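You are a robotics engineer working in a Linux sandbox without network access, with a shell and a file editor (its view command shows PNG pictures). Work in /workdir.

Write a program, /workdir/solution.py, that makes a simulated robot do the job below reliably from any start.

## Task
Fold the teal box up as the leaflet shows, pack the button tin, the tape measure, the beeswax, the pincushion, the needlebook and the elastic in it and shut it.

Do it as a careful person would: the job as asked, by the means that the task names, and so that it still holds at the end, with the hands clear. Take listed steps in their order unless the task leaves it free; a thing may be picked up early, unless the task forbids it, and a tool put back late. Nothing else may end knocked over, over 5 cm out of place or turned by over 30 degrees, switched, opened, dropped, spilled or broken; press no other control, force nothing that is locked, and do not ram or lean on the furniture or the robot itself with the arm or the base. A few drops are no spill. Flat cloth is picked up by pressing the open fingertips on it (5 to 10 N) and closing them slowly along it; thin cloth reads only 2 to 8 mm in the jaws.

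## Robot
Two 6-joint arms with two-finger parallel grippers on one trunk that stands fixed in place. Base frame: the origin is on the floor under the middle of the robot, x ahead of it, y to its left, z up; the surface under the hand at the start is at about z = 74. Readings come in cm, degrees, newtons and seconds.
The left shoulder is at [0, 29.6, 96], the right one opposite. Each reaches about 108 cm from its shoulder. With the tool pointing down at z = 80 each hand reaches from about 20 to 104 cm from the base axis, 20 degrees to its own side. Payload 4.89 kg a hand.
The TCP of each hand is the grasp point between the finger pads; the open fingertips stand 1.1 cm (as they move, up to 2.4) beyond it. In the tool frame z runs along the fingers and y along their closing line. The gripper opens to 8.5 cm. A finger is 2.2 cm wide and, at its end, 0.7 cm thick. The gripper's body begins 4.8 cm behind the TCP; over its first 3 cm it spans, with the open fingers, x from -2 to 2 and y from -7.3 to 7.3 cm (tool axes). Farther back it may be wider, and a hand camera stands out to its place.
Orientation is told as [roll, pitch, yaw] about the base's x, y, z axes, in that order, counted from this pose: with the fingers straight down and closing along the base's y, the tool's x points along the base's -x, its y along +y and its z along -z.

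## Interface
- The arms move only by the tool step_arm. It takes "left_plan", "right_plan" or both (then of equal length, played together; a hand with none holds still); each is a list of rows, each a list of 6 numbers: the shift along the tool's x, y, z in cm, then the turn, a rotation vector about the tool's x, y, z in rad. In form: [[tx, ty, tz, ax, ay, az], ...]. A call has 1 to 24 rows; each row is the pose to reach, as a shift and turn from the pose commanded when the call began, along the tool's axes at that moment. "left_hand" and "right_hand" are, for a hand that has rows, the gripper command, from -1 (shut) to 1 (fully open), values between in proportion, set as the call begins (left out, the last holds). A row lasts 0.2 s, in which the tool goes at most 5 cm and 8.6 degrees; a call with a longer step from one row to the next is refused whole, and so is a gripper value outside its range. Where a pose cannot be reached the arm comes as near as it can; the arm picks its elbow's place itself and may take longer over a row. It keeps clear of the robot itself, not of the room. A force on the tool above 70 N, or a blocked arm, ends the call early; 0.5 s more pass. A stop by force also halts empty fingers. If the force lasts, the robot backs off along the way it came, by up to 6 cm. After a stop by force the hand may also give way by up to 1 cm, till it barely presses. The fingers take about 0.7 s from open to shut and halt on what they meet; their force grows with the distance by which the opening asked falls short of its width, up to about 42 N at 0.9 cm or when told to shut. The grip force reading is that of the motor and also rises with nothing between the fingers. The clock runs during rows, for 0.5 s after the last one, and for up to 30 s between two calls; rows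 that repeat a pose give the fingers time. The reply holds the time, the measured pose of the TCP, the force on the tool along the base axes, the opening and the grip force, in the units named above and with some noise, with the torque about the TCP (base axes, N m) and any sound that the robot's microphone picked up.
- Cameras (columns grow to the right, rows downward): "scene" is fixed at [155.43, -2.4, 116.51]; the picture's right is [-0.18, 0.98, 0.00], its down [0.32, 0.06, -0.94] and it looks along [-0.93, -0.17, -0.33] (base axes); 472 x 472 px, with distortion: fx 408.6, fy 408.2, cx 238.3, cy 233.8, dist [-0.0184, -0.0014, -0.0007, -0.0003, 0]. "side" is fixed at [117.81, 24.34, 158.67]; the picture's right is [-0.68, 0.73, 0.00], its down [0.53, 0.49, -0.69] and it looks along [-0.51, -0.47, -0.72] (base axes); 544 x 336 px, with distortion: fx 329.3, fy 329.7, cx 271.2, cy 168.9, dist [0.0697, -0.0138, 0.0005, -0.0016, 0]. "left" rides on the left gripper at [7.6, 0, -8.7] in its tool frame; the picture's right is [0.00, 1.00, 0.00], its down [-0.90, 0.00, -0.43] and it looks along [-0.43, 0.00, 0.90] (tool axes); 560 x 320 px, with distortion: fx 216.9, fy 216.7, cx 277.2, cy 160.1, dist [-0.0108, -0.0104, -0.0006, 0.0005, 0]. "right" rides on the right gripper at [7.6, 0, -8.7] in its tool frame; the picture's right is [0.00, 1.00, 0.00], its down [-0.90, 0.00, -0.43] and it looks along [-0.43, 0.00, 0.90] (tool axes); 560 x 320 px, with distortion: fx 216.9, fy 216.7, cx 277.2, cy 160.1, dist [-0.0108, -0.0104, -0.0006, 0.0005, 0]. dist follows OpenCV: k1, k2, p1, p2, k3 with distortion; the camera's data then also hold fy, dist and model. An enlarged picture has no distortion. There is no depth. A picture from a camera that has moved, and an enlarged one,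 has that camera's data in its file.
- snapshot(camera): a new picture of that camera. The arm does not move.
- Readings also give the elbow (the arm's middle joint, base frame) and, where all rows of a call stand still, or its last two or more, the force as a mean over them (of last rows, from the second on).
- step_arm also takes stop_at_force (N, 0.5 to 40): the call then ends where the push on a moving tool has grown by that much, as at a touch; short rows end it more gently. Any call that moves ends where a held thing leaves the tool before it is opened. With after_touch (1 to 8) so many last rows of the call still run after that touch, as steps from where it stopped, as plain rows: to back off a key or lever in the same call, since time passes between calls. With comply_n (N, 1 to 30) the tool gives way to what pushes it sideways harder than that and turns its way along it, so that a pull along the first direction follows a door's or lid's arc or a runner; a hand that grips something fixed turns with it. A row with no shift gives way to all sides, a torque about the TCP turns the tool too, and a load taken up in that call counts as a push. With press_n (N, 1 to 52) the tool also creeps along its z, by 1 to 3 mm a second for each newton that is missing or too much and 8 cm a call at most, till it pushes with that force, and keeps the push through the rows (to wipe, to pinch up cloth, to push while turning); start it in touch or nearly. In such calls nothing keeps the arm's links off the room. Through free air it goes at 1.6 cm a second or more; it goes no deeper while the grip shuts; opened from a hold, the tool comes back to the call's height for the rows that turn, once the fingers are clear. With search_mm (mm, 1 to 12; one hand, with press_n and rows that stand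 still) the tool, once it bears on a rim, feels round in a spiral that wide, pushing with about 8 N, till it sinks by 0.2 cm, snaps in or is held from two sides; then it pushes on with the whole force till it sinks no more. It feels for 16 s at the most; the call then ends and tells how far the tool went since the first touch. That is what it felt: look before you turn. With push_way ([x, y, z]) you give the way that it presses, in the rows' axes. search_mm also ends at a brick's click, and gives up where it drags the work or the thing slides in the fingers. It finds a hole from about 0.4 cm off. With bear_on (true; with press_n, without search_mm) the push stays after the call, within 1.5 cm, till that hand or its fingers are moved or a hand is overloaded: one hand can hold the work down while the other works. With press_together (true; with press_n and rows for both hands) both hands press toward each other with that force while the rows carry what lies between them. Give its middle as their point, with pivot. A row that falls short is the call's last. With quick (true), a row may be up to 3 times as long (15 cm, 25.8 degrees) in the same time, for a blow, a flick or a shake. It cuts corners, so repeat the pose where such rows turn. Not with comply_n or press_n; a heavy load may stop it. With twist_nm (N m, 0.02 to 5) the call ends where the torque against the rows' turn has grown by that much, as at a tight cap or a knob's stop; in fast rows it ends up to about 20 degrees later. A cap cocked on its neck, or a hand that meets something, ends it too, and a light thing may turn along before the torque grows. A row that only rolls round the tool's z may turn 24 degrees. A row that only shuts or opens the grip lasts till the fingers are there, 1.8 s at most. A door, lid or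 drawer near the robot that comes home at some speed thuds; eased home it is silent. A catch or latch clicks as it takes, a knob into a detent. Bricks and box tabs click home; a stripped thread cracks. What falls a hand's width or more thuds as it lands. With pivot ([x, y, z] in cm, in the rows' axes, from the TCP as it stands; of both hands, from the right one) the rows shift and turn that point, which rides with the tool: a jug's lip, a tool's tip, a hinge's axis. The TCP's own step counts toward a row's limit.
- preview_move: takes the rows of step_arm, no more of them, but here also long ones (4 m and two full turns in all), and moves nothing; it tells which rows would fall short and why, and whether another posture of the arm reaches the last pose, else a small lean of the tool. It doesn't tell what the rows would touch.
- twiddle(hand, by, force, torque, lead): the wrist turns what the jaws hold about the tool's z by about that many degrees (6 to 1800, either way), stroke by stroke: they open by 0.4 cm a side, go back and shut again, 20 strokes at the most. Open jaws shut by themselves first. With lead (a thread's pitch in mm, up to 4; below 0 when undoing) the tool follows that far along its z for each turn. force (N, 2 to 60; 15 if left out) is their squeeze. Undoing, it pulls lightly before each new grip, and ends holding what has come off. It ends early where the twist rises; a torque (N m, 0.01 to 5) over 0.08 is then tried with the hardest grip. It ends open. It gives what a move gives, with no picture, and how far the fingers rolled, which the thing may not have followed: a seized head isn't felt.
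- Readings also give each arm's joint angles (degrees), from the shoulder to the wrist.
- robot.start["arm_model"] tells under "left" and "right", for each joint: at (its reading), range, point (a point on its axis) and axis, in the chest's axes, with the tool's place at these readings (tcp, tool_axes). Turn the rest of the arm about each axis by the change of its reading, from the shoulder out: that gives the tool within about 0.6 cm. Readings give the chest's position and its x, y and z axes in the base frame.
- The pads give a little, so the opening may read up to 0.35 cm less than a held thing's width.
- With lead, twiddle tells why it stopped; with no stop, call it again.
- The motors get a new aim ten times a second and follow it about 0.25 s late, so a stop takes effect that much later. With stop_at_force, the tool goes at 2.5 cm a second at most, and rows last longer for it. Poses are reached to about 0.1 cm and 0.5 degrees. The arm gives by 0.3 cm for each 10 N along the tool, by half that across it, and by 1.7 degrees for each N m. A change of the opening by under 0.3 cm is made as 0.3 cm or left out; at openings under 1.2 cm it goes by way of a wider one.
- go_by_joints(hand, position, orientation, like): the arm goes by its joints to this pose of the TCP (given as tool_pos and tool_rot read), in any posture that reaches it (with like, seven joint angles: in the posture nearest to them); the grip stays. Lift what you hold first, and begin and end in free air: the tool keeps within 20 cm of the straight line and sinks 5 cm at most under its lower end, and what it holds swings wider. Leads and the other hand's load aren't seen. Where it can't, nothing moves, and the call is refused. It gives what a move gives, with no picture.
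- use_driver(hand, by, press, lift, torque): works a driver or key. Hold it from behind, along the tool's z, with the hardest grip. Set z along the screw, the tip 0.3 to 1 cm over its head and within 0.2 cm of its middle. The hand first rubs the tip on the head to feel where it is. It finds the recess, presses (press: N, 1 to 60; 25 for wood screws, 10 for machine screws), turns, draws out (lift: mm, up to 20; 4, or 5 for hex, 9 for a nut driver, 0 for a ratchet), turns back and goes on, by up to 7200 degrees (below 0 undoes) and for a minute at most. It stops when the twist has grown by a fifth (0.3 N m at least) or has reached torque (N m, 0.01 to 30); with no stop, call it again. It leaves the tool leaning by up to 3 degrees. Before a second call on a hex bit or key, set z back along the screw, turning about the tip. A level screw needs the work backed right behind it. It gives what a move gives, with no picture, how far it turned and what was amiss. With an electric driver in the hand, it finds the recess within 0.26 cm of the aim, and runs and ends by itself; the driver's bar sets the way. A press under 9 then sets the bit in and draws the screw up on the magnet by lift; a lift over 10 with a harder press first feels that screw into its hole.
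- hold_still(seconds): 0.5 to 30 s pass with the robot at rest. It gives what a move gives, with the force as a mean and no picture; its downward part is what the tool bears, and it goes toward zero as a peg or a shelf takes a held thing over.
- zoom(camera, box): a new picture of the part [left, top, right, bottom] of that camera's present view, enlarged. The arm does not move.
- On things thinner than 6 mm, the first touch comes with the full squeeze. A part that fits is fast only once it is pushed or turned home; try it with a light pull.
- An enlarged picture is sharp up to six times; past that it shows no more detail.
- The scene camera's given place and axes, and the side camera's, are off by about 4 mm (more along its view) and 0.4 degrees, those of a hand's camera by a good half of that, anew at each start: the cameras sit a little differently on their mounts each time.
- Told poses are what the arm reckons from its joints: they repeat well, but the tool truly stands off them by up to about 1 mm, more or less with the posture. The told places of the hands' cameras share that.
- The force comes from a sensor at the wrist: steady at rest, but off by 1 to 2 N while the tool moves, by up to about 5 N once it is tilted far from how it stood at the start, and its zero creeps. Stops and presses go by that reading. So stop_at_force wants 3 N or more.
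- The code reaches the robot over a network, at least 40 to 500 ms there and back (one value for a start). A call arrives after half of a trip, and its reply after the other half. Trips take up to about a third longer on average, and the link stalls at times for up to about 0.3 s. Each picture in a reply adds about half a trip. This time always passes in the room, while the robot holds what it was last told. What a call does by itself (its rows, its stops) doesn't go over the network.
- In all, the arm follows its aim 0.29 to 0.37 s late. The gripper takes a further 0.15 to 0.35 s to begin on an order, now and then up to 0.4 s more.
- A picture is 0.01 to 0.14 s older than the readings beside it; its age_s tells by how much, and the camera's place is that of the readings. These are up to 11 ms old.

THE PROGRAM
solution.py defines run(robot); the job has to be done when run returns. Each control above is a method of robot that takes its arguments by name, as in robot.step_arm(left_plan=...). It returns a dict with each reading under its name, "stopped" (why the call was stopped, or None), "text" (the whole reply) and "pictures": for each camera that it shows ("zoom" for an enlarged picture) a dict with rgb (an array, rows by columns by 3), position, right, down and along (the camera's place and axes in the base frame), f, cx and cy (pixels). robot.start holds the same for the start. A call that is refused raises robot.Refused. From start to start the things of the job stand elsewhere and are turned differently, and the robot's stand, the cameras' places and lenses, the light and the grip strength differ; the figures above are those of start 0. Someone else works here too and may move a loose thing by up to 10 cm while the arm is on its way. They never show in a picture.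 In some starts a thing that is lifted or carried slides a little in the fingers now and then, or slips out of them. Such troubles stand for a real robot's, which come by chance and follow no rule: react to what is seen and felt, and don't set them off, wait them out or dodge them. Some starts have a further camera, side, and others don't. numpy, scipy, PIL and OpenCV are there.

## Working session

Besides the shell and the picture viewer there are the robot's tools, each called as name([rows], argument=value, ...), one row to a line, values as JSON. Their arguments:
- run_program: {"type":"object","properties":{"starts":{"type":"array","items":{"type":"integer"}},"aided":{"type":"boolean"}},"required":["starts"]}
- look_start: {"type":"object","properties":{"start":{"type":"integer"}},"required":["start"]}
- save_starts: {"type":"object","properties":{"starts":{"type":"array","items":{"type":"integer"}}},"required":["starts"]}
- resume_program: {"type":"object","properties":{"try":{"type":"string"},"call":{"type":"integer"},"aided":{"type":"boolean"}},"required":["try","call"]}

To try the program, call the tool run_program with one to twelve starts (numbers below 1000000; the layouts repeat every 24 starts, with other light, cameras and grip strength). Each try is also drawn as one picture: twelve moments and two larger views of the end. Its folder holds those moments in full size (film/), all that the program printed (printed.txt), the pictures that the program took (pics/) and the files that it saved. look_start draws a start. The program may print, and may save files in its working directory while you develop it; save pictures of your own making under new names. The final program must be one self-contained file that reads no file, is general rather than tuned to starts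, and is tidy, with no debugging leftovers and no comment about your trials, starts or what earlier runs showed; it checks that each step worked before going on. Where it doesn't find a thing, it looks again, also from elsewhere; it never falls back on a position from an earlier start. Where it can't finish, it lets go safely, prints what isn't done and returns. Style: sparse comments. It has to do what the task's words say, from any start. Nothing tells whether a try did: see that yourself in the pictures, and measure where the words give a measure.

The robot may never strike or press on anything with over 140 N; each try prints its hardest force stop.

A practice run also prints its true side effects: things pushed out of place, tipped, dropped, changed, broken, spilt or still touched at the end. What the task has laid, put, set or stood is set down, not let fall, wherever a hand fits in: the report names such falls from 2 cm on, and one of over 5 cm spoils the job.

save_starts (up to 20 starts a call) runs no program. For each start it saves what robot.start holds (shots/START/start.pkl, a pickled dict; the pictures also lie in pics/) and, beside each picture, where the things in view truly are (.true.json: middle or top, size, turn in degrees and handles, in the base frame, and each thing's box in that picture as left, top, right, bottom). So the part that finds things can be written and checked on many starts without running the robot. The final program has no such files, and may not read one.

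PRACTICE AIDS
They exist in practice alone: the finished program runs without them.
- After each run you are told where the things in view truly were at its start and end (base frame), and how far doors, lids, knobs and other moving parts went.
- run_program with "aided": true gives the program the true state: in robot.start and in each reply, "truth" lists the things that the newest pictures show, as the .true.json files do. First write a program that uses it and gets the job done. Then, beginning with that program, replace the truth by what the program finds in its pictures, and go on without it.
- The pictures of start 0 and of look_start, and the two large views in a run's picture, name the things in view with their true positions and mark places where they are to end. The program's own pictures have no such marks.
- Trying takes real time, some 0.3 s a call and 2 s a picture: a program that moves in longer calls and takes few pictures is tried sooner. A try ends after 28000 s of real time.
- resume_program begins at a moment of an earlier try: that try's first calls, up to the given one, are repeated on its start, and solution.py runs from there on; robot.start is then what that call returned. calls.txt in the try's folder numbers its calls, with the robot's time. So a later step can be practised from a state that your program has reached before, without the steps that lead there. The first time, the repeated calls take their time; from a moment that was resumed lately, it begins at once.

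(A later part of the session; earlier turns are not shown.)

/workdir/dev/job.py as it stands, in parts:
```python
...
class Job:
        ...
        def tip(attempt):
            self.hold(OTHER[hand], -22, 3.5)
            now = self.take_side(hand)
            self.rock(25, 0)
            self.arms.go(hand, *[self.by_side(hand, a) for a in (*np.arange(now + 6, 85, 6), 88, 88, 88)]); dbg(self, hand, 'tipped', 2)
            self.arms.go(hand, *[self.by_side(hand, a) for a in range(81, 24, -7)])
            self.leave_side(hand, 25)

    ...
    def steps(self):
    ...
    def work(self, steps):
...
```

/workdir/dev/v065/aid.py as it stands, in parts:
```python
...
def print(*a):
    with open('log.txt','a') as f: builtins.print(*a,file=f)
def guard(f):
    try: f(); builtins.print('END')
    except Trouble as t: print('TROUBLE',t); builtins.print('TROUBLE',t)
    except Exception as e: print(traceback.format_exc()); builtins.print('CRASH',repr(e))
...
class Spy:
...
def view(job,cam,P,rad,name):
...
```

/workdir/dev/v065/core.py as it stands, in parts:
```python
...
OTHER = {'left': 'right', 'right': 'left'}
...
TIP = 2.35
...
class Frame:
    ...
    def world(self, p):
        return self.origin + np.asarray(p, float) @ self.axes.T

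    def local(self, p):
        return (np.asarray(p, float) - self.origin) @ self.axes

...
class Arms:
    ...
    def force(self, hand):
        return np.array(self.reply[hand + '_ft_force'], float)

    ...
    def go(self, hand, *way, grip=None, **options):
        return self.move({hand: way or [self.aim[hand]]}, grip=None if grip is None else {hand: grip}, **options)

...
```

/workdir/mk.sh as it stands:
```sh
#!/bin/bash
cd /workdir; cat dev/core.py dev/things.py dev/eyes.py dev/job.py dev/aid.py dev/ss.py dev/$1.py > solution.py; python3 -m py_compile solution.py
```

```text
truly, at the start (base frame, cm): teal box middle [59.9, -21.2, 74.3], turned 73.0 degrees; button tin middle [102.0, -31.0, 75.9], turned -180.0 degrees; teal box inside top [59.8, -21.2, 74.4], turned 73.0 degrees; tape measure middle [93.0, -22.0, 75.8], turned -180.0 degrees; beeswax middle [102.0, -13.0, 75.8], turned -180.0 degrees; pincushion middle [93.0, -31.0, 75.9], turned -180.0 degrees; needlebook middle [102.0, -22.0, 75.8], turned -176.0 degrees; elastic middle [93.0, -13.0, 75.8], turned 177.0 degrees; teal box right back ear middle [52.6, -6.2, 74.3], turned to 0.0 degrees (shut 90.0, open 0.0); teal box right lid wing middle [41.6, -4.0, 74.3], turned to 0.0 degrees (shut 90.0, open 0.0); teal box right side middle [63.4, -9.4, 74.3], turned to -0.0 degrees (shut 90.0, open 0.0); helicopter leaflet middle [48.0, -48.9, 87.3], turned 0.0 degrees; teal box left back ear middle [45.6, -29.8, 74.3], turned to 0.0 degrees (shut 90.0, open 0.0); teal box left side middle [56.4, -33.0, 74.3], turned to 0.0 degrees (shut 90.0, open 0.0); teal box back wall middle [49.1, -18.0, 74.3], turned to 0.0 degrees (shut 90.0, open 0.0); teal box left lid wing middle [35.2, -25.6, 74.3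], turned to 0.0 degrees (shut 90.0, open 0.0)
truly, at the end (base frame, cm): teal box middle [60.3, -9.4, 74.3], turned 90.0 degrees; button tin middle [63.5, -14.7, 75.4], turned -177.0 degrees; teal box inside top [60.2, -9.4, 74.4], turned 90.0 degrees; tape measure middle [60.2, -9.8, 75.3], turned 173.0 degrees; beeswax middle [61.3, -3.5, 75.3], turned -132.0 degrees; pincushion middle [64.8, -7.7, 75.4], turned -128.0 degrees; needlebook middle [56.0, -14.5, 75.3], turned 40.0 degrees; elastic middle [56.1, -5.6, 75.3], turned -177.0 degrees; teal box left back ear middle [52.0, -16.1, 76.9], turned to 89.6 degrees (shut 90.0, open 0.0); teal box lid middle [59.6, -9.4, 79.4], turned to 93.6 degrees (shut 90.0, open 0.0); teal box left lid wing middle [59.9, -18.3, 77.3], turned to 97.6 degrees (shut 90.0, open 0.0); teal box back wall middle [51.6, -9.4, 76.9], turned to 87.7 degrees (shut 90.0, open 0.0); teal box left side middle [60.3, -19.1, 76.9], turned to 89.5 degrees (shut 90.0, open 0.0); teal box right back ear middle [52.0, -2.7, 76.9], turned to 89.5 degrees (shut 90.0, open 0.0); teal box wall top middle [68.7, -9.5, 79.6], turned to 84.6 degrees (shut 90.0, open 0.0); teal box left front ear middle [68.7, -16.2, 76.9], turned to 89.6 degrees (shut 90.0, open 0.0)
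truly, parts that move: teal box right back ear turns from 90 (shut) to 0 (open) degrees: 0 at the start, -51.3 to 166.3 on the way, 89.5 at the end; teal box right lid wing turns from 90 (shut) to 0 (open) degrees: 0 at the start, -2.2 to 166.6 on the way, 96.4 at the end; teal box right side turns from 90 (shut) to 0 (open) degrees: -0 at the start, -1.8 to 152.8 on the way, 90.4 at the end; teal box left back ear turns from 90 (shut) to 0 (open) degrees: 0 at the start, -71 to 167.6 on the way, 89.6 at the end; teal box left side turns from 90 (shut) to 0 (open) degrees: 0 at the start, 0 to 158.6 on the way, 89.5 at the end; teal box back wall turns from 90 (shut) to 0 (open) degrees: 0 at the start, 0 to 90.5 on the way, 87.7 at the end; teal box left lid wing turns from 90 (shut) to 0 (open) degrees: 0 at the start, 0 to 169.6 on the way, 97.6 at the end; teal box lid turns from 90 (shut) to 0 (open) degrees: 0 at the start, -1.1 to 93.6 on the way, 93.6 at the end
pack the button tin: it is not where it was
The box is folded, packed and shut.

start 2418: the program ran to its end; ended at 865 s after 356 calls; force stops 0; side effects: none; picture: runs/066_start2418/film.png
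truly, at the start (base frame, cm): teal box middle [63.1, -26.2, 74.3], turned 89.0 degrees; button tin middle [102.0, -36.0, 75.9], turned 180.0 degrees; teal box inside top [63.0, -26.2, 74.4], turned 89.0 degrees; tape measure middle [93.0, -27.0, 75.8], turned 180.0 degrees; beeswax middle [102.0, -18.0, 75.8], turned 180.0 degrees; pincushion middle [93.0, -36.0, 75.9], turned 180.0 degrees; needlebook middle [102.0, -27.1, 75.8], turned -176.0 degrees; elastic middle [93.0, -18.0, 75.8], turned 177.0 degrees; helicopter leaflet middle [48.0, -53.9, 87.3], turned 0.0 degrees; lower rotor middle [62.5, -67.3, 74.7], turned 0.0 degrees; teal box left back ear middle [51.6, -38.2, 74.3], turned to 0.0 degrees (shut 90.0, open 0.0); teal box left side middle [62.9, -38.5, 74.3], turned to 0.0 degrees (shut 90.0, open 0.0); teal box right back ear middle [52.1, -13.6, 74.3], turned to 0.0 degrees (shut 90.0, open 0.0); teal box right side middle [63.4, -13.9, 74.3], turned to 0.0 degrees (shut 90.0, open 0.0); helicopter frame middle [56.5, -73.5, 75.8], turned 0.0 degrees; teal box left lid wing middle [40.4, -37.0, 74.3], turned to 0.0 degrees (shut 90.0, open 0.0)
truly, at the end (base frame, cm): teal box middle [60.6, -14.2, 74.3], turned 90.0 degrees; button tin middle [64.0, -19.5, 75.4], turned 171.0 degrees; teal box inside top [60.5, -14.2, 74.4], turned 90.0 degrees; tape measure middle [60.6, -14.4, 75.3], turned 177.0 degrees; beeswax middle [61.7, -8.2, 75.3], turned -128.0 degrees; pincushion middle [65.3, -12.4, 75.4], turned -123.0 degrees; needlebook middle [56.3, -19.3, 75.3], turned 40.0 degrees; elastic middle [56.3, -10.4, 75.3], turned -178.0 degrees; teal box left back ear middle [52.3, -21.0, 76.9], turned to 89.5 degrees (shut 90.0, open 0.0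); teal box lid middle [59.9, -14.2, 79.4], turned to 93.6 degrees (shut 90.0, open 0.0); teal box left lid wing middle [60.3, -23.1, 77.3], turned to 98.1 degrees (shut 90.0, open 0.0); teal box back wall middle [51.9, -14.3, 76.9], turned to 87.7 degrees (shut 90.0, open 0.0); teal box left side middle [60.7, -23.9, 76.9], turned to 89.6 degrees (shut 90.0, open 0.0); teal box right back ear middle [52.3, -7.6, 76.9], turned to 89.5 degrees (shut 90.0, open 0.0); teal box wall top middle [69.0, -14.2, 79.6], turned to 83.7 degrees (shut 90.0, open 0.0); teal box left front ear middle [69.0, -20.9, 76.9], turned to 89.6 degrees (shut 90.0, open 0.0)
truly, parts that move: teal box left back ear turns from 90 (shut) to 0 (open) degrees: 0 at the start, -58.8 to 166.4 on the way, 89.5 at the end; teal box left side turns from 90 (shut) to 0 (open) degrees: 0 at the start, 0 to 155 on the way, 89.6 at the end; teal box right back ear turns from 90 (shut) to 0 (open) degrees: 0 at the start, -48.1 to 167.1 on the way, 89.5 at the end; teal box right side turns from 90 (shut) to 0 (open) degrees: 0 at the start, -1 to 152 on the way, 90.3 at the end; teal box left lid wing turns from 90 (shut) to 0 (open) degrees: 0 at the start, 0 to 171.2 on the way, 98.1 at the end; teal box right lid wing turns from 90 (shut) to 0 (open) degrees: 0 at the start, -3.4 to 165.5 on the way, 95.3 at the end; teal box front wall turns from 90 (shut) to 0 (open) degrees: -0 at the start, -0 to 90.5 on the way, 89.5 at the end; teal box wall top turns from 90 (shut) to 0 (open) degrees: -0 at the start, -0 to 98.1 on the way, 83.7 at the end
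The box is folded, packed and shut.

start 2419: the program ran to its end; ended at 871 s after 358 calls; force stops 0; side effects: none; picture: runs/066_start2419/film.png
truly, at the start (base frame, cm): teal box middle [65.0, -20.6, 74.3], turned 78.0 degrees; button tin middle [102.0, -31.0, 75.9], turned -180.0 degrees; teal box inside top [64.8, -20.5, 74.4], turned 78.0 degrees; tape measure middle [93.0, -22.0, 75.8], turned -180.0 degrees; beeswax middle [102.0, -13.0, 75.8], turned -180.0 degrees; pincushion middle [93.0, -31.0, 75.9], turned -180.0 degrees; needlebook middle [102.0, -22.0, 75.8], turned -176.0 degrees; elastic middle [93.0, -13.0, 75.8], turned 177.0 degrees; helicopter leaflet middle [48.0, -48.9, 87.3], turned 0.0 degrees; teal box left back ear middle [51.4, -30.2, 74.3], turned to 0.0 degrees (shut 90.0, open 0.0); teal box left side middle [62.3, -32.6, 74.3], turned to 0.0 degrees (shut 90.0, open 0.0); teal box right lid wing middle [45.4, -4.8, 74.3], turned to 0.0 degrees (shut 90.0, open 0.0); teal box left lid wing middle [40.6, -26.8, 74.3], turned to 0.0 degrees (shut 90.0, open 0.0); lower rotor middle [62.5, -62.3, 74.7], turned 0.0 degrees; teal box right back ear middle [56.6, -6.2, 74.3], turned to 0.0 degrees (shut 90.0, open 0.0); teal box left front ear middle [73.3, -35.0, 74.3], turned to -0.0 degrees (shut 90.0, open 0.0)
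truly, at the end (base frame, cm): teal box middle [60.6, -9.5, 74.3], turned 90.0 degrees; button tin middle [63.9, -14.9, 75.4], turned -174.0 degrees; teal box inside top [60.4, -9.5, 74.4], turned 90.0 degrees; tape measure middle [60.5, -10.0, 75.3], turned 174.0 degrees; beeswax middle [61.8, -4.0, 75.3], turned -132.0 degrees; pincushion middle [65.5, -7.8, 75.4], turned -127.0 degrees; needlebook middle [57.0, -14.2, 75.3], turned 41.0 degrees; elastic middle [56.2, -5.9, 75.3], turned -177.0 degrees; teal box left back ear middle [52.2, -16.3, 76.9], turned to 89.6 degrees (shut 90.0, open 0.0); teal box lid middle [59.9, -9.5, 79.4], turned to 93.3 degrees (shut 90.0, open 0.0); teal box left lid wing middle [60.2, -18.5, 77.4], turned to 97.4 degrees (shut 90.0, open 0.0); teal box back wall middle [51.8, -9.5, 76.9], turned to 87.7 degrees (shut 90.0, open 0.0); teal box left side middle [60.6, -19.2, 76.9], turned to 89.4 degrees (shut 90.0, open 0.0); teal box right back ear middle [52.2, -2.8, 76.9], turned to 89.5 degrees (shut 90.0, open 0.0); teal box wall top middle [68.9, -9.5, 79.6], turned to 85.2 degrees (shut 90.0, open 0.0); teal box left front ear middle [68.9, -16.3, 76.9], turned to 89.6 degrees (shut 90.0, open 0.0)
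truly, parts that move: teal box left back ear turns from 90 (shut) to 0 (open) degrees: 0 at the start, -63.6 to 167.3 on the way, 89.6 at the end; teal box left side turns from 90 (shut) to 0 (open) degrees: 0 at the start, 0 to 156.5 on the way, 89.4 at the end; teal box right lid wing turns from 90 (shut) to 0 (open) degrees: 0 at the start, -2.4 to 167.2 on the way, 96.3 at the end; teal box left lid wing turns from 90 (shut) to 0 (open) degrees: 0 at the start, 0 to 169.6 on the way, 97.4 at the end; teal box right back ear turns from 90 (shut) to 0 (open) degrees: 0 at the start, -44.4 to 167.4 on the way, 89.5 at the end; teal box left front ear turns from 90 (shut) to 0 (open) degrees: -0 at the start, -63.7 to 168.7 on the way, 89.6 at the end; teal box right side turns from 90 (shut) to 0 (open) degrees: 0 at the start, -1.4 to 151 on the way, 89.8 at the end; teal box back wall turns from 90 (shut) to 0 (open) degrees: -0 at the start, -0 to 90.5 on the way, 87.7 at the end
pack the elastic: it is not where it was
The box is folded, packed and shut.
```

```bash
cd /workdir; cp solution.py dev/solution_066.py; mkdir -p dev/v066; cp dev/{core,things,eyes,job,aid}.py dev/v066/; for d in runs/066_*; do echo $d $(grep -c hold_still $d/calls.txt) $(grep hold_still $d/calls.txt | cut -d' ' -f1 | tr '\n' ' '); done; grep -n snapshot runs/066_start2412/calls.txt | tr '\n' ' '; ls runs/066_start2412/pics | head -60
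```

```text
runs/066_start2404 5 46 62 149 198 213
runs/066_start2405 6 36 52 141 187 196 211
runs/066_start2406 6 45 60 147 196 211 295
runs/066_start2408 6 45 62 71 158 200 216
runs/066_start2409 6 45 60 70 159 207 223
runs/066_start2411 6 45 60 150 192 208 256
runs/066_start2412 14 46 63 150 201 213 222 231 253 265 277 289 311 320 335
runs/066_start2415 5 45 60 148 196 211
runs/066_start2416 6 45 62 72 161 209 224
runs/066_start2418 5 46 63 153 202 217
runs/066_start2419 5 45 60 149 193 208
runs/066_start2441 5 54 71 159 206 222
2:2 1.1 s snapshot 3:3 1.2 s snapshot 4:4 1.4 s snapshot 6:6 3.5 s snapshot 8:8 5.8 s snapshot 10:10 9.3 s snapshot 12:12 12.8 s snapshot 26:26 43.2 s snapshot 35:35 61.4 s snapshot 49:49 97.1 s snapshot 66:66 139.4 s snapshot 86:86 192.6 s snapshot 112:112 262.7 s snapshot 122:122 285.6 s snapshot 132:132 312.0 s snapshot 142:142 336.0 s snapshot 153:153 368.6 s snapshot 174:174 414.9 s snapshot 179:179 428.2 s snapshot 192:192 454.9 s snapshot 204:204 479.9 s snapshot 216:216 509.6 s snapshot 225:225 543.5 s snapshot 234:234 580.8 s snapshot 239:239 592.3 s snapshot 256:256 628.4 s snapshot 268:268 657.5 s snapshot 280:280 691.4 s snapshot 292:292 728.5 s snapshot 297:297 739.9 s snapshot 314:314 775.8 s snapshot 323:323 805.1 s snapshot 338:338 843.6 s snapshot 346:346 867.5 s snapshot 355:355 889.3 s snapshot 358:358 898.0 s snapshot 360:360 902.2 s snapshot 363:363 906.9 s snapshot 373:373 926.1 s snapshot 375:375 930.5 s snapshot 378:378 935.2 s snapshot 388:388 953.5 s snapshot 391:391 965.5 s snapshot 394:394 970.1 s snapshot 405:405 996.3 s snapshot 407:407 1002.1 s snapshot 410:410 1006.9 s snapshot 420:420 1025.2 s snapshot 422:422 1030.0 s snapshot 425:425 1034.7 s snapshot 435:435 1057.4 s snapshot 437:437 1061.3 s snapshot 440:440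 1065.9 s snapshot 450:450 1083.9 s snapshot 471:471 1135.3 s snapshot 000_left.json
000_left.png
000_right.json
000_right.png
000_scene.json
000_scene.png
000_side.json
000_side.png
002_scene.json
002_scene.png
003_left.json
003_left.png
004_right.json
004_right.png
006_left.json
006_left.png
008_right.json
008_right.png
011_left.json
011_left.png
013_right.json
013_right.png
032_left.json
032_left.png
043_left.json
043_left.png
062_left.json
062_left.png
084_right.json
084_right.png
109_right.json
109_right.png
141_left.json
141_left.png
152_left.json
152_left.png
164_left.json
164_left.png
175_left.json
175_left.png
188_right.json
188_right.png
211_right.json
211_right.png
217_right.json
217_right.png
231_right.json
231_right.png
244_right.json
244_right.png
257_right.json
257_right.png
267_right.json
267_right.png
277_right.json
277_right.png
282_right.json
282_right.png
300_right.json
300_right.png
```

View /workdir/runs/066_start2412/film.png

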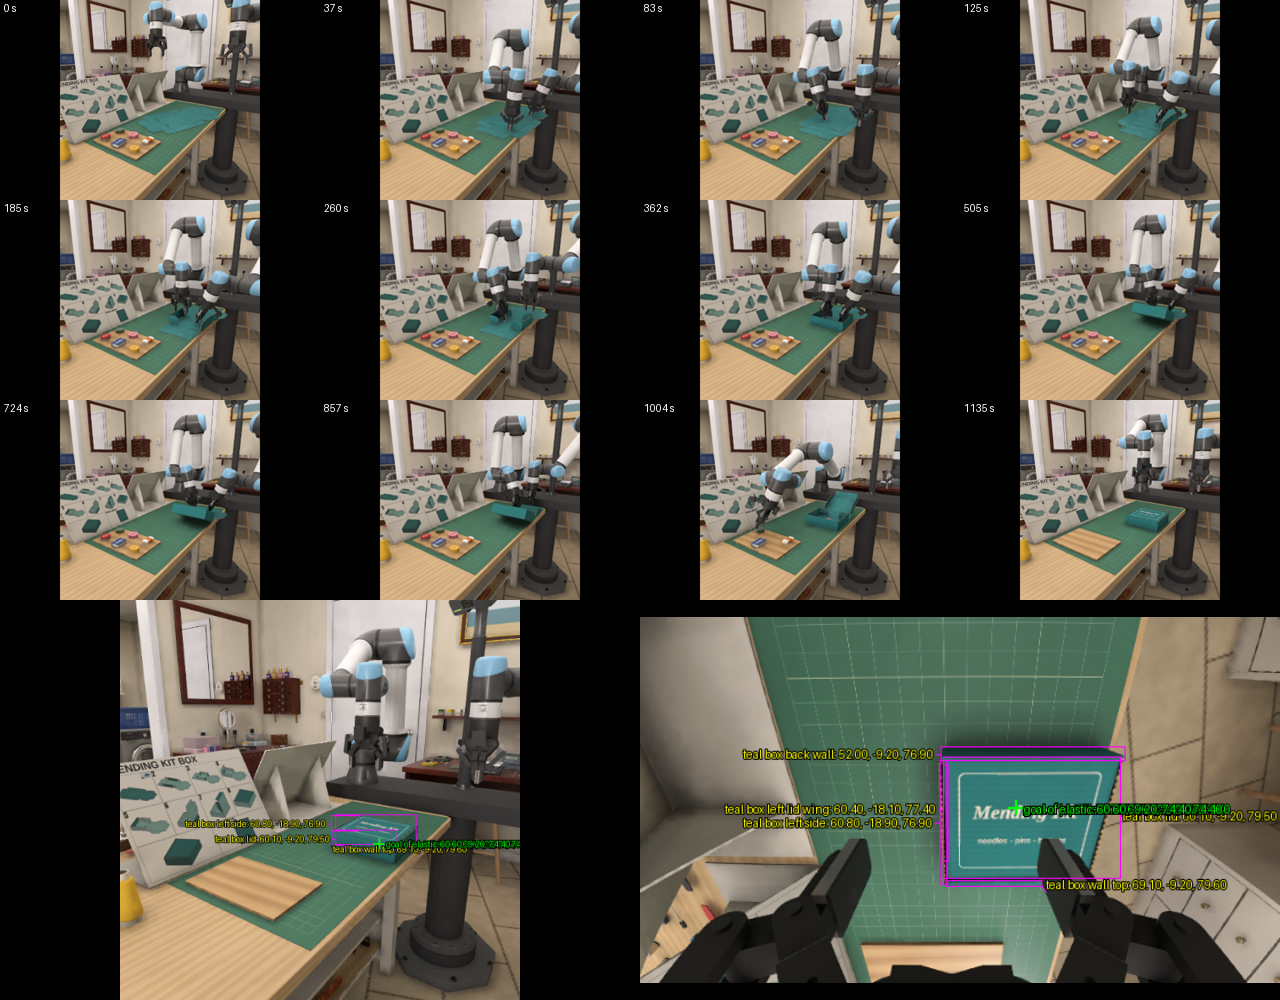

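```bash
cd /workdir; cat > dev/x10.py <<'P'
_ce=Job.catch_edge
def ce(job,hand,at,length,out,push,clear):
    a=job.arms; go=a.go; zero=a.force(hand); b=job.box
    def logged(h,*w,**k):
        r=go(h,*w,**k); print('   ',a.robot.n,h[0],'aim',b.local(a.aim[h][0]+TIP*a.aim[h][1][:,2]).round(2),'tip',b.local(a.tip(h)).round(2),'F',((a.force(h)-zero)@b.axes).round(1),'H %.0f'%a.force(OTHER[h])[2]); return r
    a.go=logged
    try: r=_ce(job,hand,at,length,out,push,clear)
    finally: del a.go
    if 'floor' in job.eyes.loose and hand=='right':
        cam='side' if 'side' in a.robot.cams else 'scene'
        v=view(job,cam,b.world([-20.7,-12,1]),6,'edge'); T={t['name']:t for t in v['truth']}
        print('    z %.2f'%b.origin[2],r,[(n[9:],b.local(T[n]['pivot']).round(2).tolist(),T[n]['now']) for n in T if 'left lid wing' in n or n=='teal box lid'])
    return r
Job.catch_edge=ce
def run(robot):
    job=Job(Spy(robot)); st=job.steps(); job.recover=lambda:1/0
    guard(lambda:job.work(st[:10]))
P
./mk.sh x10
```

```text
(no output)
```

run_program(starts=[2412,8,6,2409], aided=true)

```text
start 2412: the program ran to its end; ended at 597 s after 248 calls; force stops 0; side effects: kit box lid is still touched; picture: runs/067_start2412/film.png
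truly, at the start (base frame, cm): teal box middle [61.9, -18.3, 74.3], turned 67.0 degrees; button tin middle [102.0, -31.0, 75.9], turned 180.0 degrees; teal box inside top [61.7, -18.3, 74.4], turned 67.0 degrees; tape measure middle [93.0, -22.0, 75.8], turned 180.0 degrees; beeswax middle [102.0, -13.0, 75.8], turned 180.0 degrees; pincushion middle [93.0, -31.0, 75.9], turned 180.0 degrees; needlebook middle [102.0, -22.1, 75.8], turned -176.0 degrees; elastic middle [93.0, -13.0, 75.8], turned 177.0 degrees; helicopter leaflet middle [48.0, -48.9, 87.3], turned 0.0 degrees; teal box right lid wing middle [45.4, 0.7, 74.3], turned to 0.0 degrees (shut 90.0, open 0.0); teal box right back ear middle [56.2, -2.7, 74.3], turned to 0.0 degrees (shut 90.0, open 0.0); teal box left side middle [57.2, -29.7, 74.3], turned to 0.0 degrees (shut 90.0, open 0.0); teal box left front ear middle [67.6, -34.0, 74.3], turned to -0.0 degrees (shut 90.0, open 0.0); teal box left back ear middle [46.8, -25.4, 74.3], turned to 0.0 degrees (shut 90.0, open 0.0); teal box right side middle [66.6, -7.0, 74.3], turned to 0.0 degrees (shut 90.0, open 0.0); teal box front wall middle [72.3, -22.7, 74.3], turned to -0.0 degrees (shut 90.0, open 0.0)
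truly, at the end (base frame, cm): teal box middle [59.1, -6.7, 77.8], turned 91.0 degrees; button tin middle [102.0, -31.0, 75.9], turned 180.0 degrees; teal box inside top [58.9, -6.7, 77.9], turned 91.0 degrees; tape measure middle [93.0, -22.0, 75.8], turned 180.0 degrees; beeswax middle [102.0, -13.0, 75.8], turned 180.0 degrees; pincushion middle [93.0, -31.0, 75.9], turned 180.0 degrees; needlebook middle [102.0, -22.1, 75.8], turned -176.0 degrees; elastic middle [93.0, -13.0, 75.8], turned 177.0 degrees; teal box lid middle [37.8, -7.0, 74.3], turned to 0.0 degrees (shut 90.0, open 0.0); teal box left lid wing middle [37.6, -15.9, 76.3], turned to 97.5 degrees (shut 90.0, open 0.0); teal box back wall middle [48.6, -6.8, 74.3], turned to 24.0 degrees (shut 90.0, open 0.0); teal box left back ear middle [50.4, -13.6, 76.8], turned to 87.9 degrees (shut 90.0, open 0.0); teal box lid flap middle [28.3, -7.1, 76.0], turned to 52.5 degrees (shut 90.0, open 0.0); teal box right lid wing middle [37.3, 2.0, 76.3], turned to 94.7 degrees (shut 90.0, open 0.0); teal box right back ear middle [50.3, -0.1, 76.8], turned to 88.0 degrees (shut 90.0, open 0.0); teal box left side middle [58.2, -16.4, 80.2], turned to 89.4 degrees (shut 90.0, open 0.0)
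truly, parts that move: teal box right lid wing turns from 90 (shut) to 0 (open) degrees: 0 at the start, -1.4 to 164.3 on the way, 94.7 at the end; teal box right back ear turns from 90 (shut) to 0 (open) degrees: 0 at the start, -68 to 167.2 on the way, 88 at the end; teal box left side turns from 90 (shut) to 0 (open) degrees: 0 at the start, 0 to 152.9 on the way, 89.4 at the end; teal box left front ear turns from 90 (shut) to 0 (open) degrees: -0 at the start, -51.8 to 168.4 on the way, 89.6 at the end; teal box left back ear turns from 90 (shut) to 0 (open) degrees: 0 at the start, -51.7 to 168.3 on the way, 87.9 at the end; teal box right side turns from 90 (shut) to 0 (open) degrees: 0 at the start, -1 to 157.7 on the way, 90.3 at the end; teal box front wall turns from 90 (shut) to 0 (open) degrees: -0 at the start, -0 to 90.5 on the way, 89.5 at the end; teal box back wall turns from 90 (shut) to 0 (open) degrees: -0 at the start, -0.1 to 85.8 on the way, 24 at the end
END

start 8: the program ran to its end; ended at 547 s after 228 calls; force stops 0; side effects: kit box lid is still touched; picture: runs/067_start8/film.png
truly, at the start (base frame, cm): teal box middle [68.4, -23.3, 74.3], turned 80.0 degrees; button tin middle [107.0, -36.0, 75.9], turned -180.0 degrees; teal box inside top [68.2, -23.3, 74.4], turned 80.0 degrees; tape measure middle [98.0, -27.0, 75.8], turned -180.0 degrees; beeswax middle [107.0, -18.0, 75.8], turned -180.0 degrees; pincushion middle [98.0, -36.0, 75.9], turned -180.0 degrees; needlebook middle [107.0, -27.0, 75.8], turned -176.0 degrees; elastic middle [98.0, -18.0, 75.8], turned 177.0 degrees; helicopter leaflet middle [53.0, -53.9, 87.3], turned 0.0 degrees; teal box left back ear middle [55.1, -33.4,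 74.3], turned to 0.0 degrees (shut 90.0, open 0.0); teal box left side middle [66.2, -35.4, 74.3], turned to 0.0 degrees (shut 90.0, open 0.0); teal box left lid wing middle [44.3, -30.4, 74.3], turned to 0.0 degrees (shut 90.0, open 0.0); lower rotor middle [67.5, -67.3, 74.7], turned 0.0 degrees; teal box left front ear middle [77.3, -37.4, 74.3], turned to -0.0 degrees (shut 90.0, open 0.0); teal box back wall middle [57.3, -21.3, 74.3], turned to -0.0 degrees (shut 90.0, open 0.0); teal box right lid wing middle [48.3, -8.2, 74.3], turned to 0.0 degrees (shut 90.0, open 0.0)
truly, at the end (base frame, cm): teal box middle [61.6, -12.1, 77.8], turned 90.0 degrees; button tin middle [107.0, -36.0, 75.9], turned -180.0 degrees; teal box inside top [61.4, -12.1, 77.9], turned 90.0 degrees; tape measure middle [98.0, -27.0, 75.8], turned -180.0 degrees; beeswax middle [107.0, -18.0, 75.8], turned -180.0 degrees; pincushion middle [98.0, -36.0, 75.9], turned -180.0 degrees; needlebook middle [107.0, -27.0, 75.8], turned -176.0 degrees; elastic middle [98.0, -18.0, 75.8], turned 177.0 degrees; teal box lid middle [40.2, -12.1, 74.3], turned to 0.0 degrees (shut 90.0, open 0.0); teal box left lid wing middle [39.9, -21.0, 76.3], turned to 97.1 degrees (shut 90.0, open 0.0); teal box back wall middle [51.0, -12.1, 74.3], turned to 24.3 degrees (shut 90.0, open 0.0); teal box left back ear middle [52.8, -18.8, 76.8], turned to 88.8 degrees (shut 90.0, open 0.0); teal box lid flap middle [30.6, -12.1, 75.9], turned to 48.9 degrees (shut 90.0, open 0.0); teal box right lid wing middle [39.9, -3.1, 76.3], turned to 96.4 degrees (shut 90.0, open 0.0); teal box right back ear middle [52.7, -5.3, 76.8], turned to 87.3 degrees (shut 90.0, open 0.0); teal box left side middle [60.5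, -21.8, 80.3], turned to 89.0 degrees (shut 90.0, open 0.0)
truly, parts that move: teal box left back ear turns from 90 (shut) to 0 (open) degrees: 0 at the start, -58.9 to 169 on the way, 88.8 at the end; teal box left side turns from 90 (shut) to 0 (open) degrees: 0 at the start, 0 to 155 on the way, 89 at the end; teal box left lid wing turns from 90 (shut) to 0 (open) degrees: 0 at the start, 0 to 168.3 on the way, 97.1 at the end; teal box left front ear turns from 90 (shut) to 0 (open) degrees: -0 at the start, -59 to 170.8 on the way, 89.6 at the end; teal box back wall turns from 90 (shut) to 0 (open) degrees: -0 at the start, -0.1 to 86.7 on the way, 24.3 at the end; teal box right lid wing turns from 90 (shut) to 0 (open) degrees: 0 at the start, -3 to 167 on the way, 96.4 at the end; teal box right back ear turns from 90 (shut) to 0 (open) degrees: 0 at the start, -57.6 to 166.2 on the way, 87.3 at the end; teal box right side turns from 90 (shut) to 0 (open) degrees: 0 at the start, -1.7 to 154.7 on the way, 88.9 at the end
END

start 6: the program ran to its end; ended at 541 s after 226 calls; force stops 0; side effects: kit box lid is still touched; picture: runs/067_start6/film.png
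truly, at the start (base frame, cm): teal box middle [62.8, -22.0, 74.3], turned 105.0 degrees; button tin middle [102.0, -36.0, 75.9], turned -180.0 degrees; teal box inside top [62.7, -22.0, 74.4], turned 105.0 degrees; tape measure middle [93.0, -27.0, 75.8], turned -180.0 degrees; beeswax middle [102.0, -18.0, 75.8], turned -180.0 degrees; pincushion middle [93.0, -36.0, 75.9], turned -180.0 degrees; needlebook middle [102.0, -27.0, 75.8], turned -176.0 degrees; elastic middle [93.0, -18.0, 75.8], turned 177.0 degrees; helicopter leaflet middle [48.0, -53.9, 87.3], turned 0.0 degrees; teal box left lid wing middle [44.1, -38.7, 74.3], turned to 0.0 degrees (shut 90.0, open 0.0); teal box left back ear middle [55.2, -36.8, 74.3], turned to 0.0 degrees (shut 90.0, open 0.0); teal box lid middle [41.5, -27.8, 74.3], turned to 0.0 degrees (shut 90.0, open 0.0); teal box back wall middle [51.9, -24.9, 74.3], turned to -0.0 degrees (shut 90.0, open 0.0); teal box lid flap middle [31.5, -30.5, 74.3], turned to 0.0 degrees (shut 90.0, open 0.0); teal box left side middle [66.1, -33.9, 74.3], turned to 0.0 degrees (shut 90.0, open 0.0); teal box right lid wing middle [38.2, -17.0, 74.3], turned to 0.0 degrees (shut 90.0, open 0.0)
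truly, at the end (base frame, cm): teal box middle [59.2, -11.8, 77.9], turned 91.0 degrees; button tin middle [102.0, -36.0, 75.9], turned -180.0 degrees; teal box inside top [59.0, -11.8, 77.9], turned 91.0 degrees; tape measure middle [93.0, -27.0, 75.8], turned -180.0 degrees; beeswax middle [102.0, -18.0, 75.8], turned -180.0 degrees; pincushion middle [93.0, -36.0, 75.9], turned -180.0 degrees; needlebook middle [102.0, -27.0, 75.8], turned -176.0 degrees; elastic middle [93.0, -18.0, 75.8], turned 177.0 degrees; teal box lid middle [37.9, -12.1, 74.3], turned to 0.0 degrees (shut 90.0, open 0.0); teal box left lid wing middle [37.7, -21.1, 76.3], turned to 97.7 degrees (shut 90.0, open 0.0); teal box back wall middle [48.7, -11.9, 74.3], turned to 24.5 degrees (shut 90.0, open 0.0); teal box left back ear middle [50.5, -18.7, 76.8], turned to 87.6 degrees (shut 90.0, open 0.0); teal box lid flap middle [28.3, -12.3, 75.9], turned to 49.1 degrees (shut 90.0, open 0.0); teal box right lid wing middle [37.4, -3.2, 76.3], turned to 96.6 degrees (shut 90.0, open 0.0); teal box right back ear middle [50.3, -5.2, 76.8], turned to 88.2 degrees (shut 90.0, open 0.0); teal box left side middle [58.3, -21.5, 80.3], turned to 89.5 degrees (shut 90.0, open 0.0)
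truly, parts that move: teal box left lid wing turns from 90 (shut) to 0 (open) degrees: 0 at the start, 0 to 169.2 on the way, 97.7 at the end; teal box left back ear turns from 90 (shut) to 0 (open) degrees: 0 at the start, -63.8 to 166.9 on the way, 87.6 at the end; teal box lid turns from 90 (shut) to 0 (open) degrees: 0 at the start, 0 to 0.1 on the way, 0 at the end; teal box back wall turns from 90 (shut) to 0 (open) degrees: -0 at the start, -0 to 86.6 on the way, 24.5 at the end; teal box lid flap turns from 90 (shut) to 0 (open) degrees: 0 at the start, 0 to 97.4 on the way, 49.1 at the end; teal box left side turns from 90 (shut) to 0 (open) degrees: 0 at the start, 0 to 156.5 on the way, 89.5 at the end; teal box right lid wing turns from 90 (shut) to 0 (open) degrees: 0 at the start, -2.8 to 167.4 on the way, 96.6 at the end; teal box right side turns from 90 (shut) to 0 (open) degrees: 0 at the start, -0.8 to 152.2 on the way, 88.9 at the end
END

start 2409: the program ran to its end; ended at 667 s after 260 calls; force stops 0; side effects: kit box lid is still touched; picture: runs/067_start2409/film.png
truly, at the start (base frame, cm): teal box middle [61.5, -12.3, 74.3], turned 75.0 degrees; button tin middle [102.0, -31.0, 75.9], turned -180.0 degrees; teal box inside top [61.4, -12.2, 74.4], turned 75.0 degrees; tape measure middle [93.0, -22.0, 75.8], turned -180.0 degrees; beeswax middle [102.0, -13.0, 75.8], turned -180.0 degrees; pincushion middle [93.0, -31.0, 75.9], turned -180.0 degrees; needlebook middle [102.0, -22.0, 75.8], turned -176.0 degrees; elastic middle [93.0, -13.0, 75.8], turned 177.0 degrees; helicopter leaflet middle [48.0, -48.9, 87.3], turned 0.0 degrees; teal box right back ear middle [53.9, 2.5, 74.3], turned to 0.0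 degrees (shut 90.0, open 0.0); teal box right side middle [64.8, -0.4, 74.3], turned to -0.0 degrees (shut 90.0, open 0.0); teal box right lid wing middle [42.8, 4.5, 74.3], turned to 0.0 degrees (shut 90.0, open 0.0); teal box back wall middle [50.6, -9.3, 74.3], turned to -0.0 degrees (shut 90.0, open 0.0); teal box lid middle [40.2, -6.5, 74.3], turned to -0.0 degrees (shut 90.0, open 0.0); lower rotor middle [62.5, -62.3, 74.7], turned 0.0 degrees; teal box right front ear middle [75.6, -3.4, 74.3], turned to -0.0 degrees (shut 90.0, open 0.0)
truly, at the end (base frame, cm): teal box middle [59.1, -6.9, 77.9], turned 90.0 degrees; button tin middle [102.0, -31.0, 75.9], turned -180.0 degrees; teal box inside top [58.9, -6.9, 78.0], turned 90.0 degrees; tape measure middle [93.0, -22.0, 75.8], turned -180.0 degrees; beeswax middle [102.0, -13.0, 75.8], turned -180.0 degrees; pincushion middle [93.0, -31.0, 75.9], turned -180.0 degrees; needlebook middle [102.0, -22.0, 75.8], turned -176.0 degrees; elastic middle [93.0, -13.0, 75.8], turned 177.0 degrees; teal box lid middle [37.8, -6.7, 74.3], turned to 0.0 degrees (shut 90.0, open 0.0); teal box left lid wing middle [37.4, -15.6, 76.3], turned to 97.2 degrees (shut 90.0, open 0.0); teal box back wall middle [48.6, -6.8, 74.3], turned to 25.1 degrees (shut 90.0, open 0.0); teal box left back ear middle [50.3, -13.5, 76.8], turned to 88.3 degrees (shut 90.0, open 0.0); teal box lid flap middle [28.2, -6.6, 75.9], turned to 47.8 degrees (shut 90.0, open 0.0); teal box right lid wing middle [37.5, 2.3, 76.3], turned to 96.5 degrees (shut 90.0, open 0.0); teal box right back ear middle [50.4, 0.0, 76.8], turned to 87.9 degrees (shut 90.0, open 0.0); teal box left side middle [57.9, -16.5, 80.4], turned to 89.6 degrees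 (shut 90.0, open 0.0)
truly, parts that move: teal box right back ear turns from 90 (shut) to 0 (open) degrees: 0 at the start, -56.4 to 166.3 on the way, 87.9 at the end; teal box right side turns from 90 (shut) to 0 (open) degrees: -0 at the start, -1.7 to 154.3 on the way, 88.9 at the end; teal box right lid wing turns from 90 (shut) to 0 (open) degrees: 0 at the start, -2.2 to 166.6 on the way, 96.5 at the end; teal box back wall turns from 90 (shut) to 0 (open) degrees: -0 at the start, -0.1 to 25.2 on the way, 25.1 at the end; teal box lid turns from 90 (shut) to 0 (open) degrees: -0 at the start, -0 to 5.5 on the way, 0 at the end; teal box right front ear turns from 90 (shut) to 0 (open) degrees: -0 at the start, -56.4 to 167.4 on the way, 89.6 at the end; teal box front wall turns from 90 (shut) to 0 (open) degrees: -0 at the start, -0 to 90.5 on the way, 89.5 at the end; teal box left front ear turns from 90 (shut) to 0 (open) degrees: -0 at the start, -62 to 170.6 on the way, 89.6 at the end
END
```

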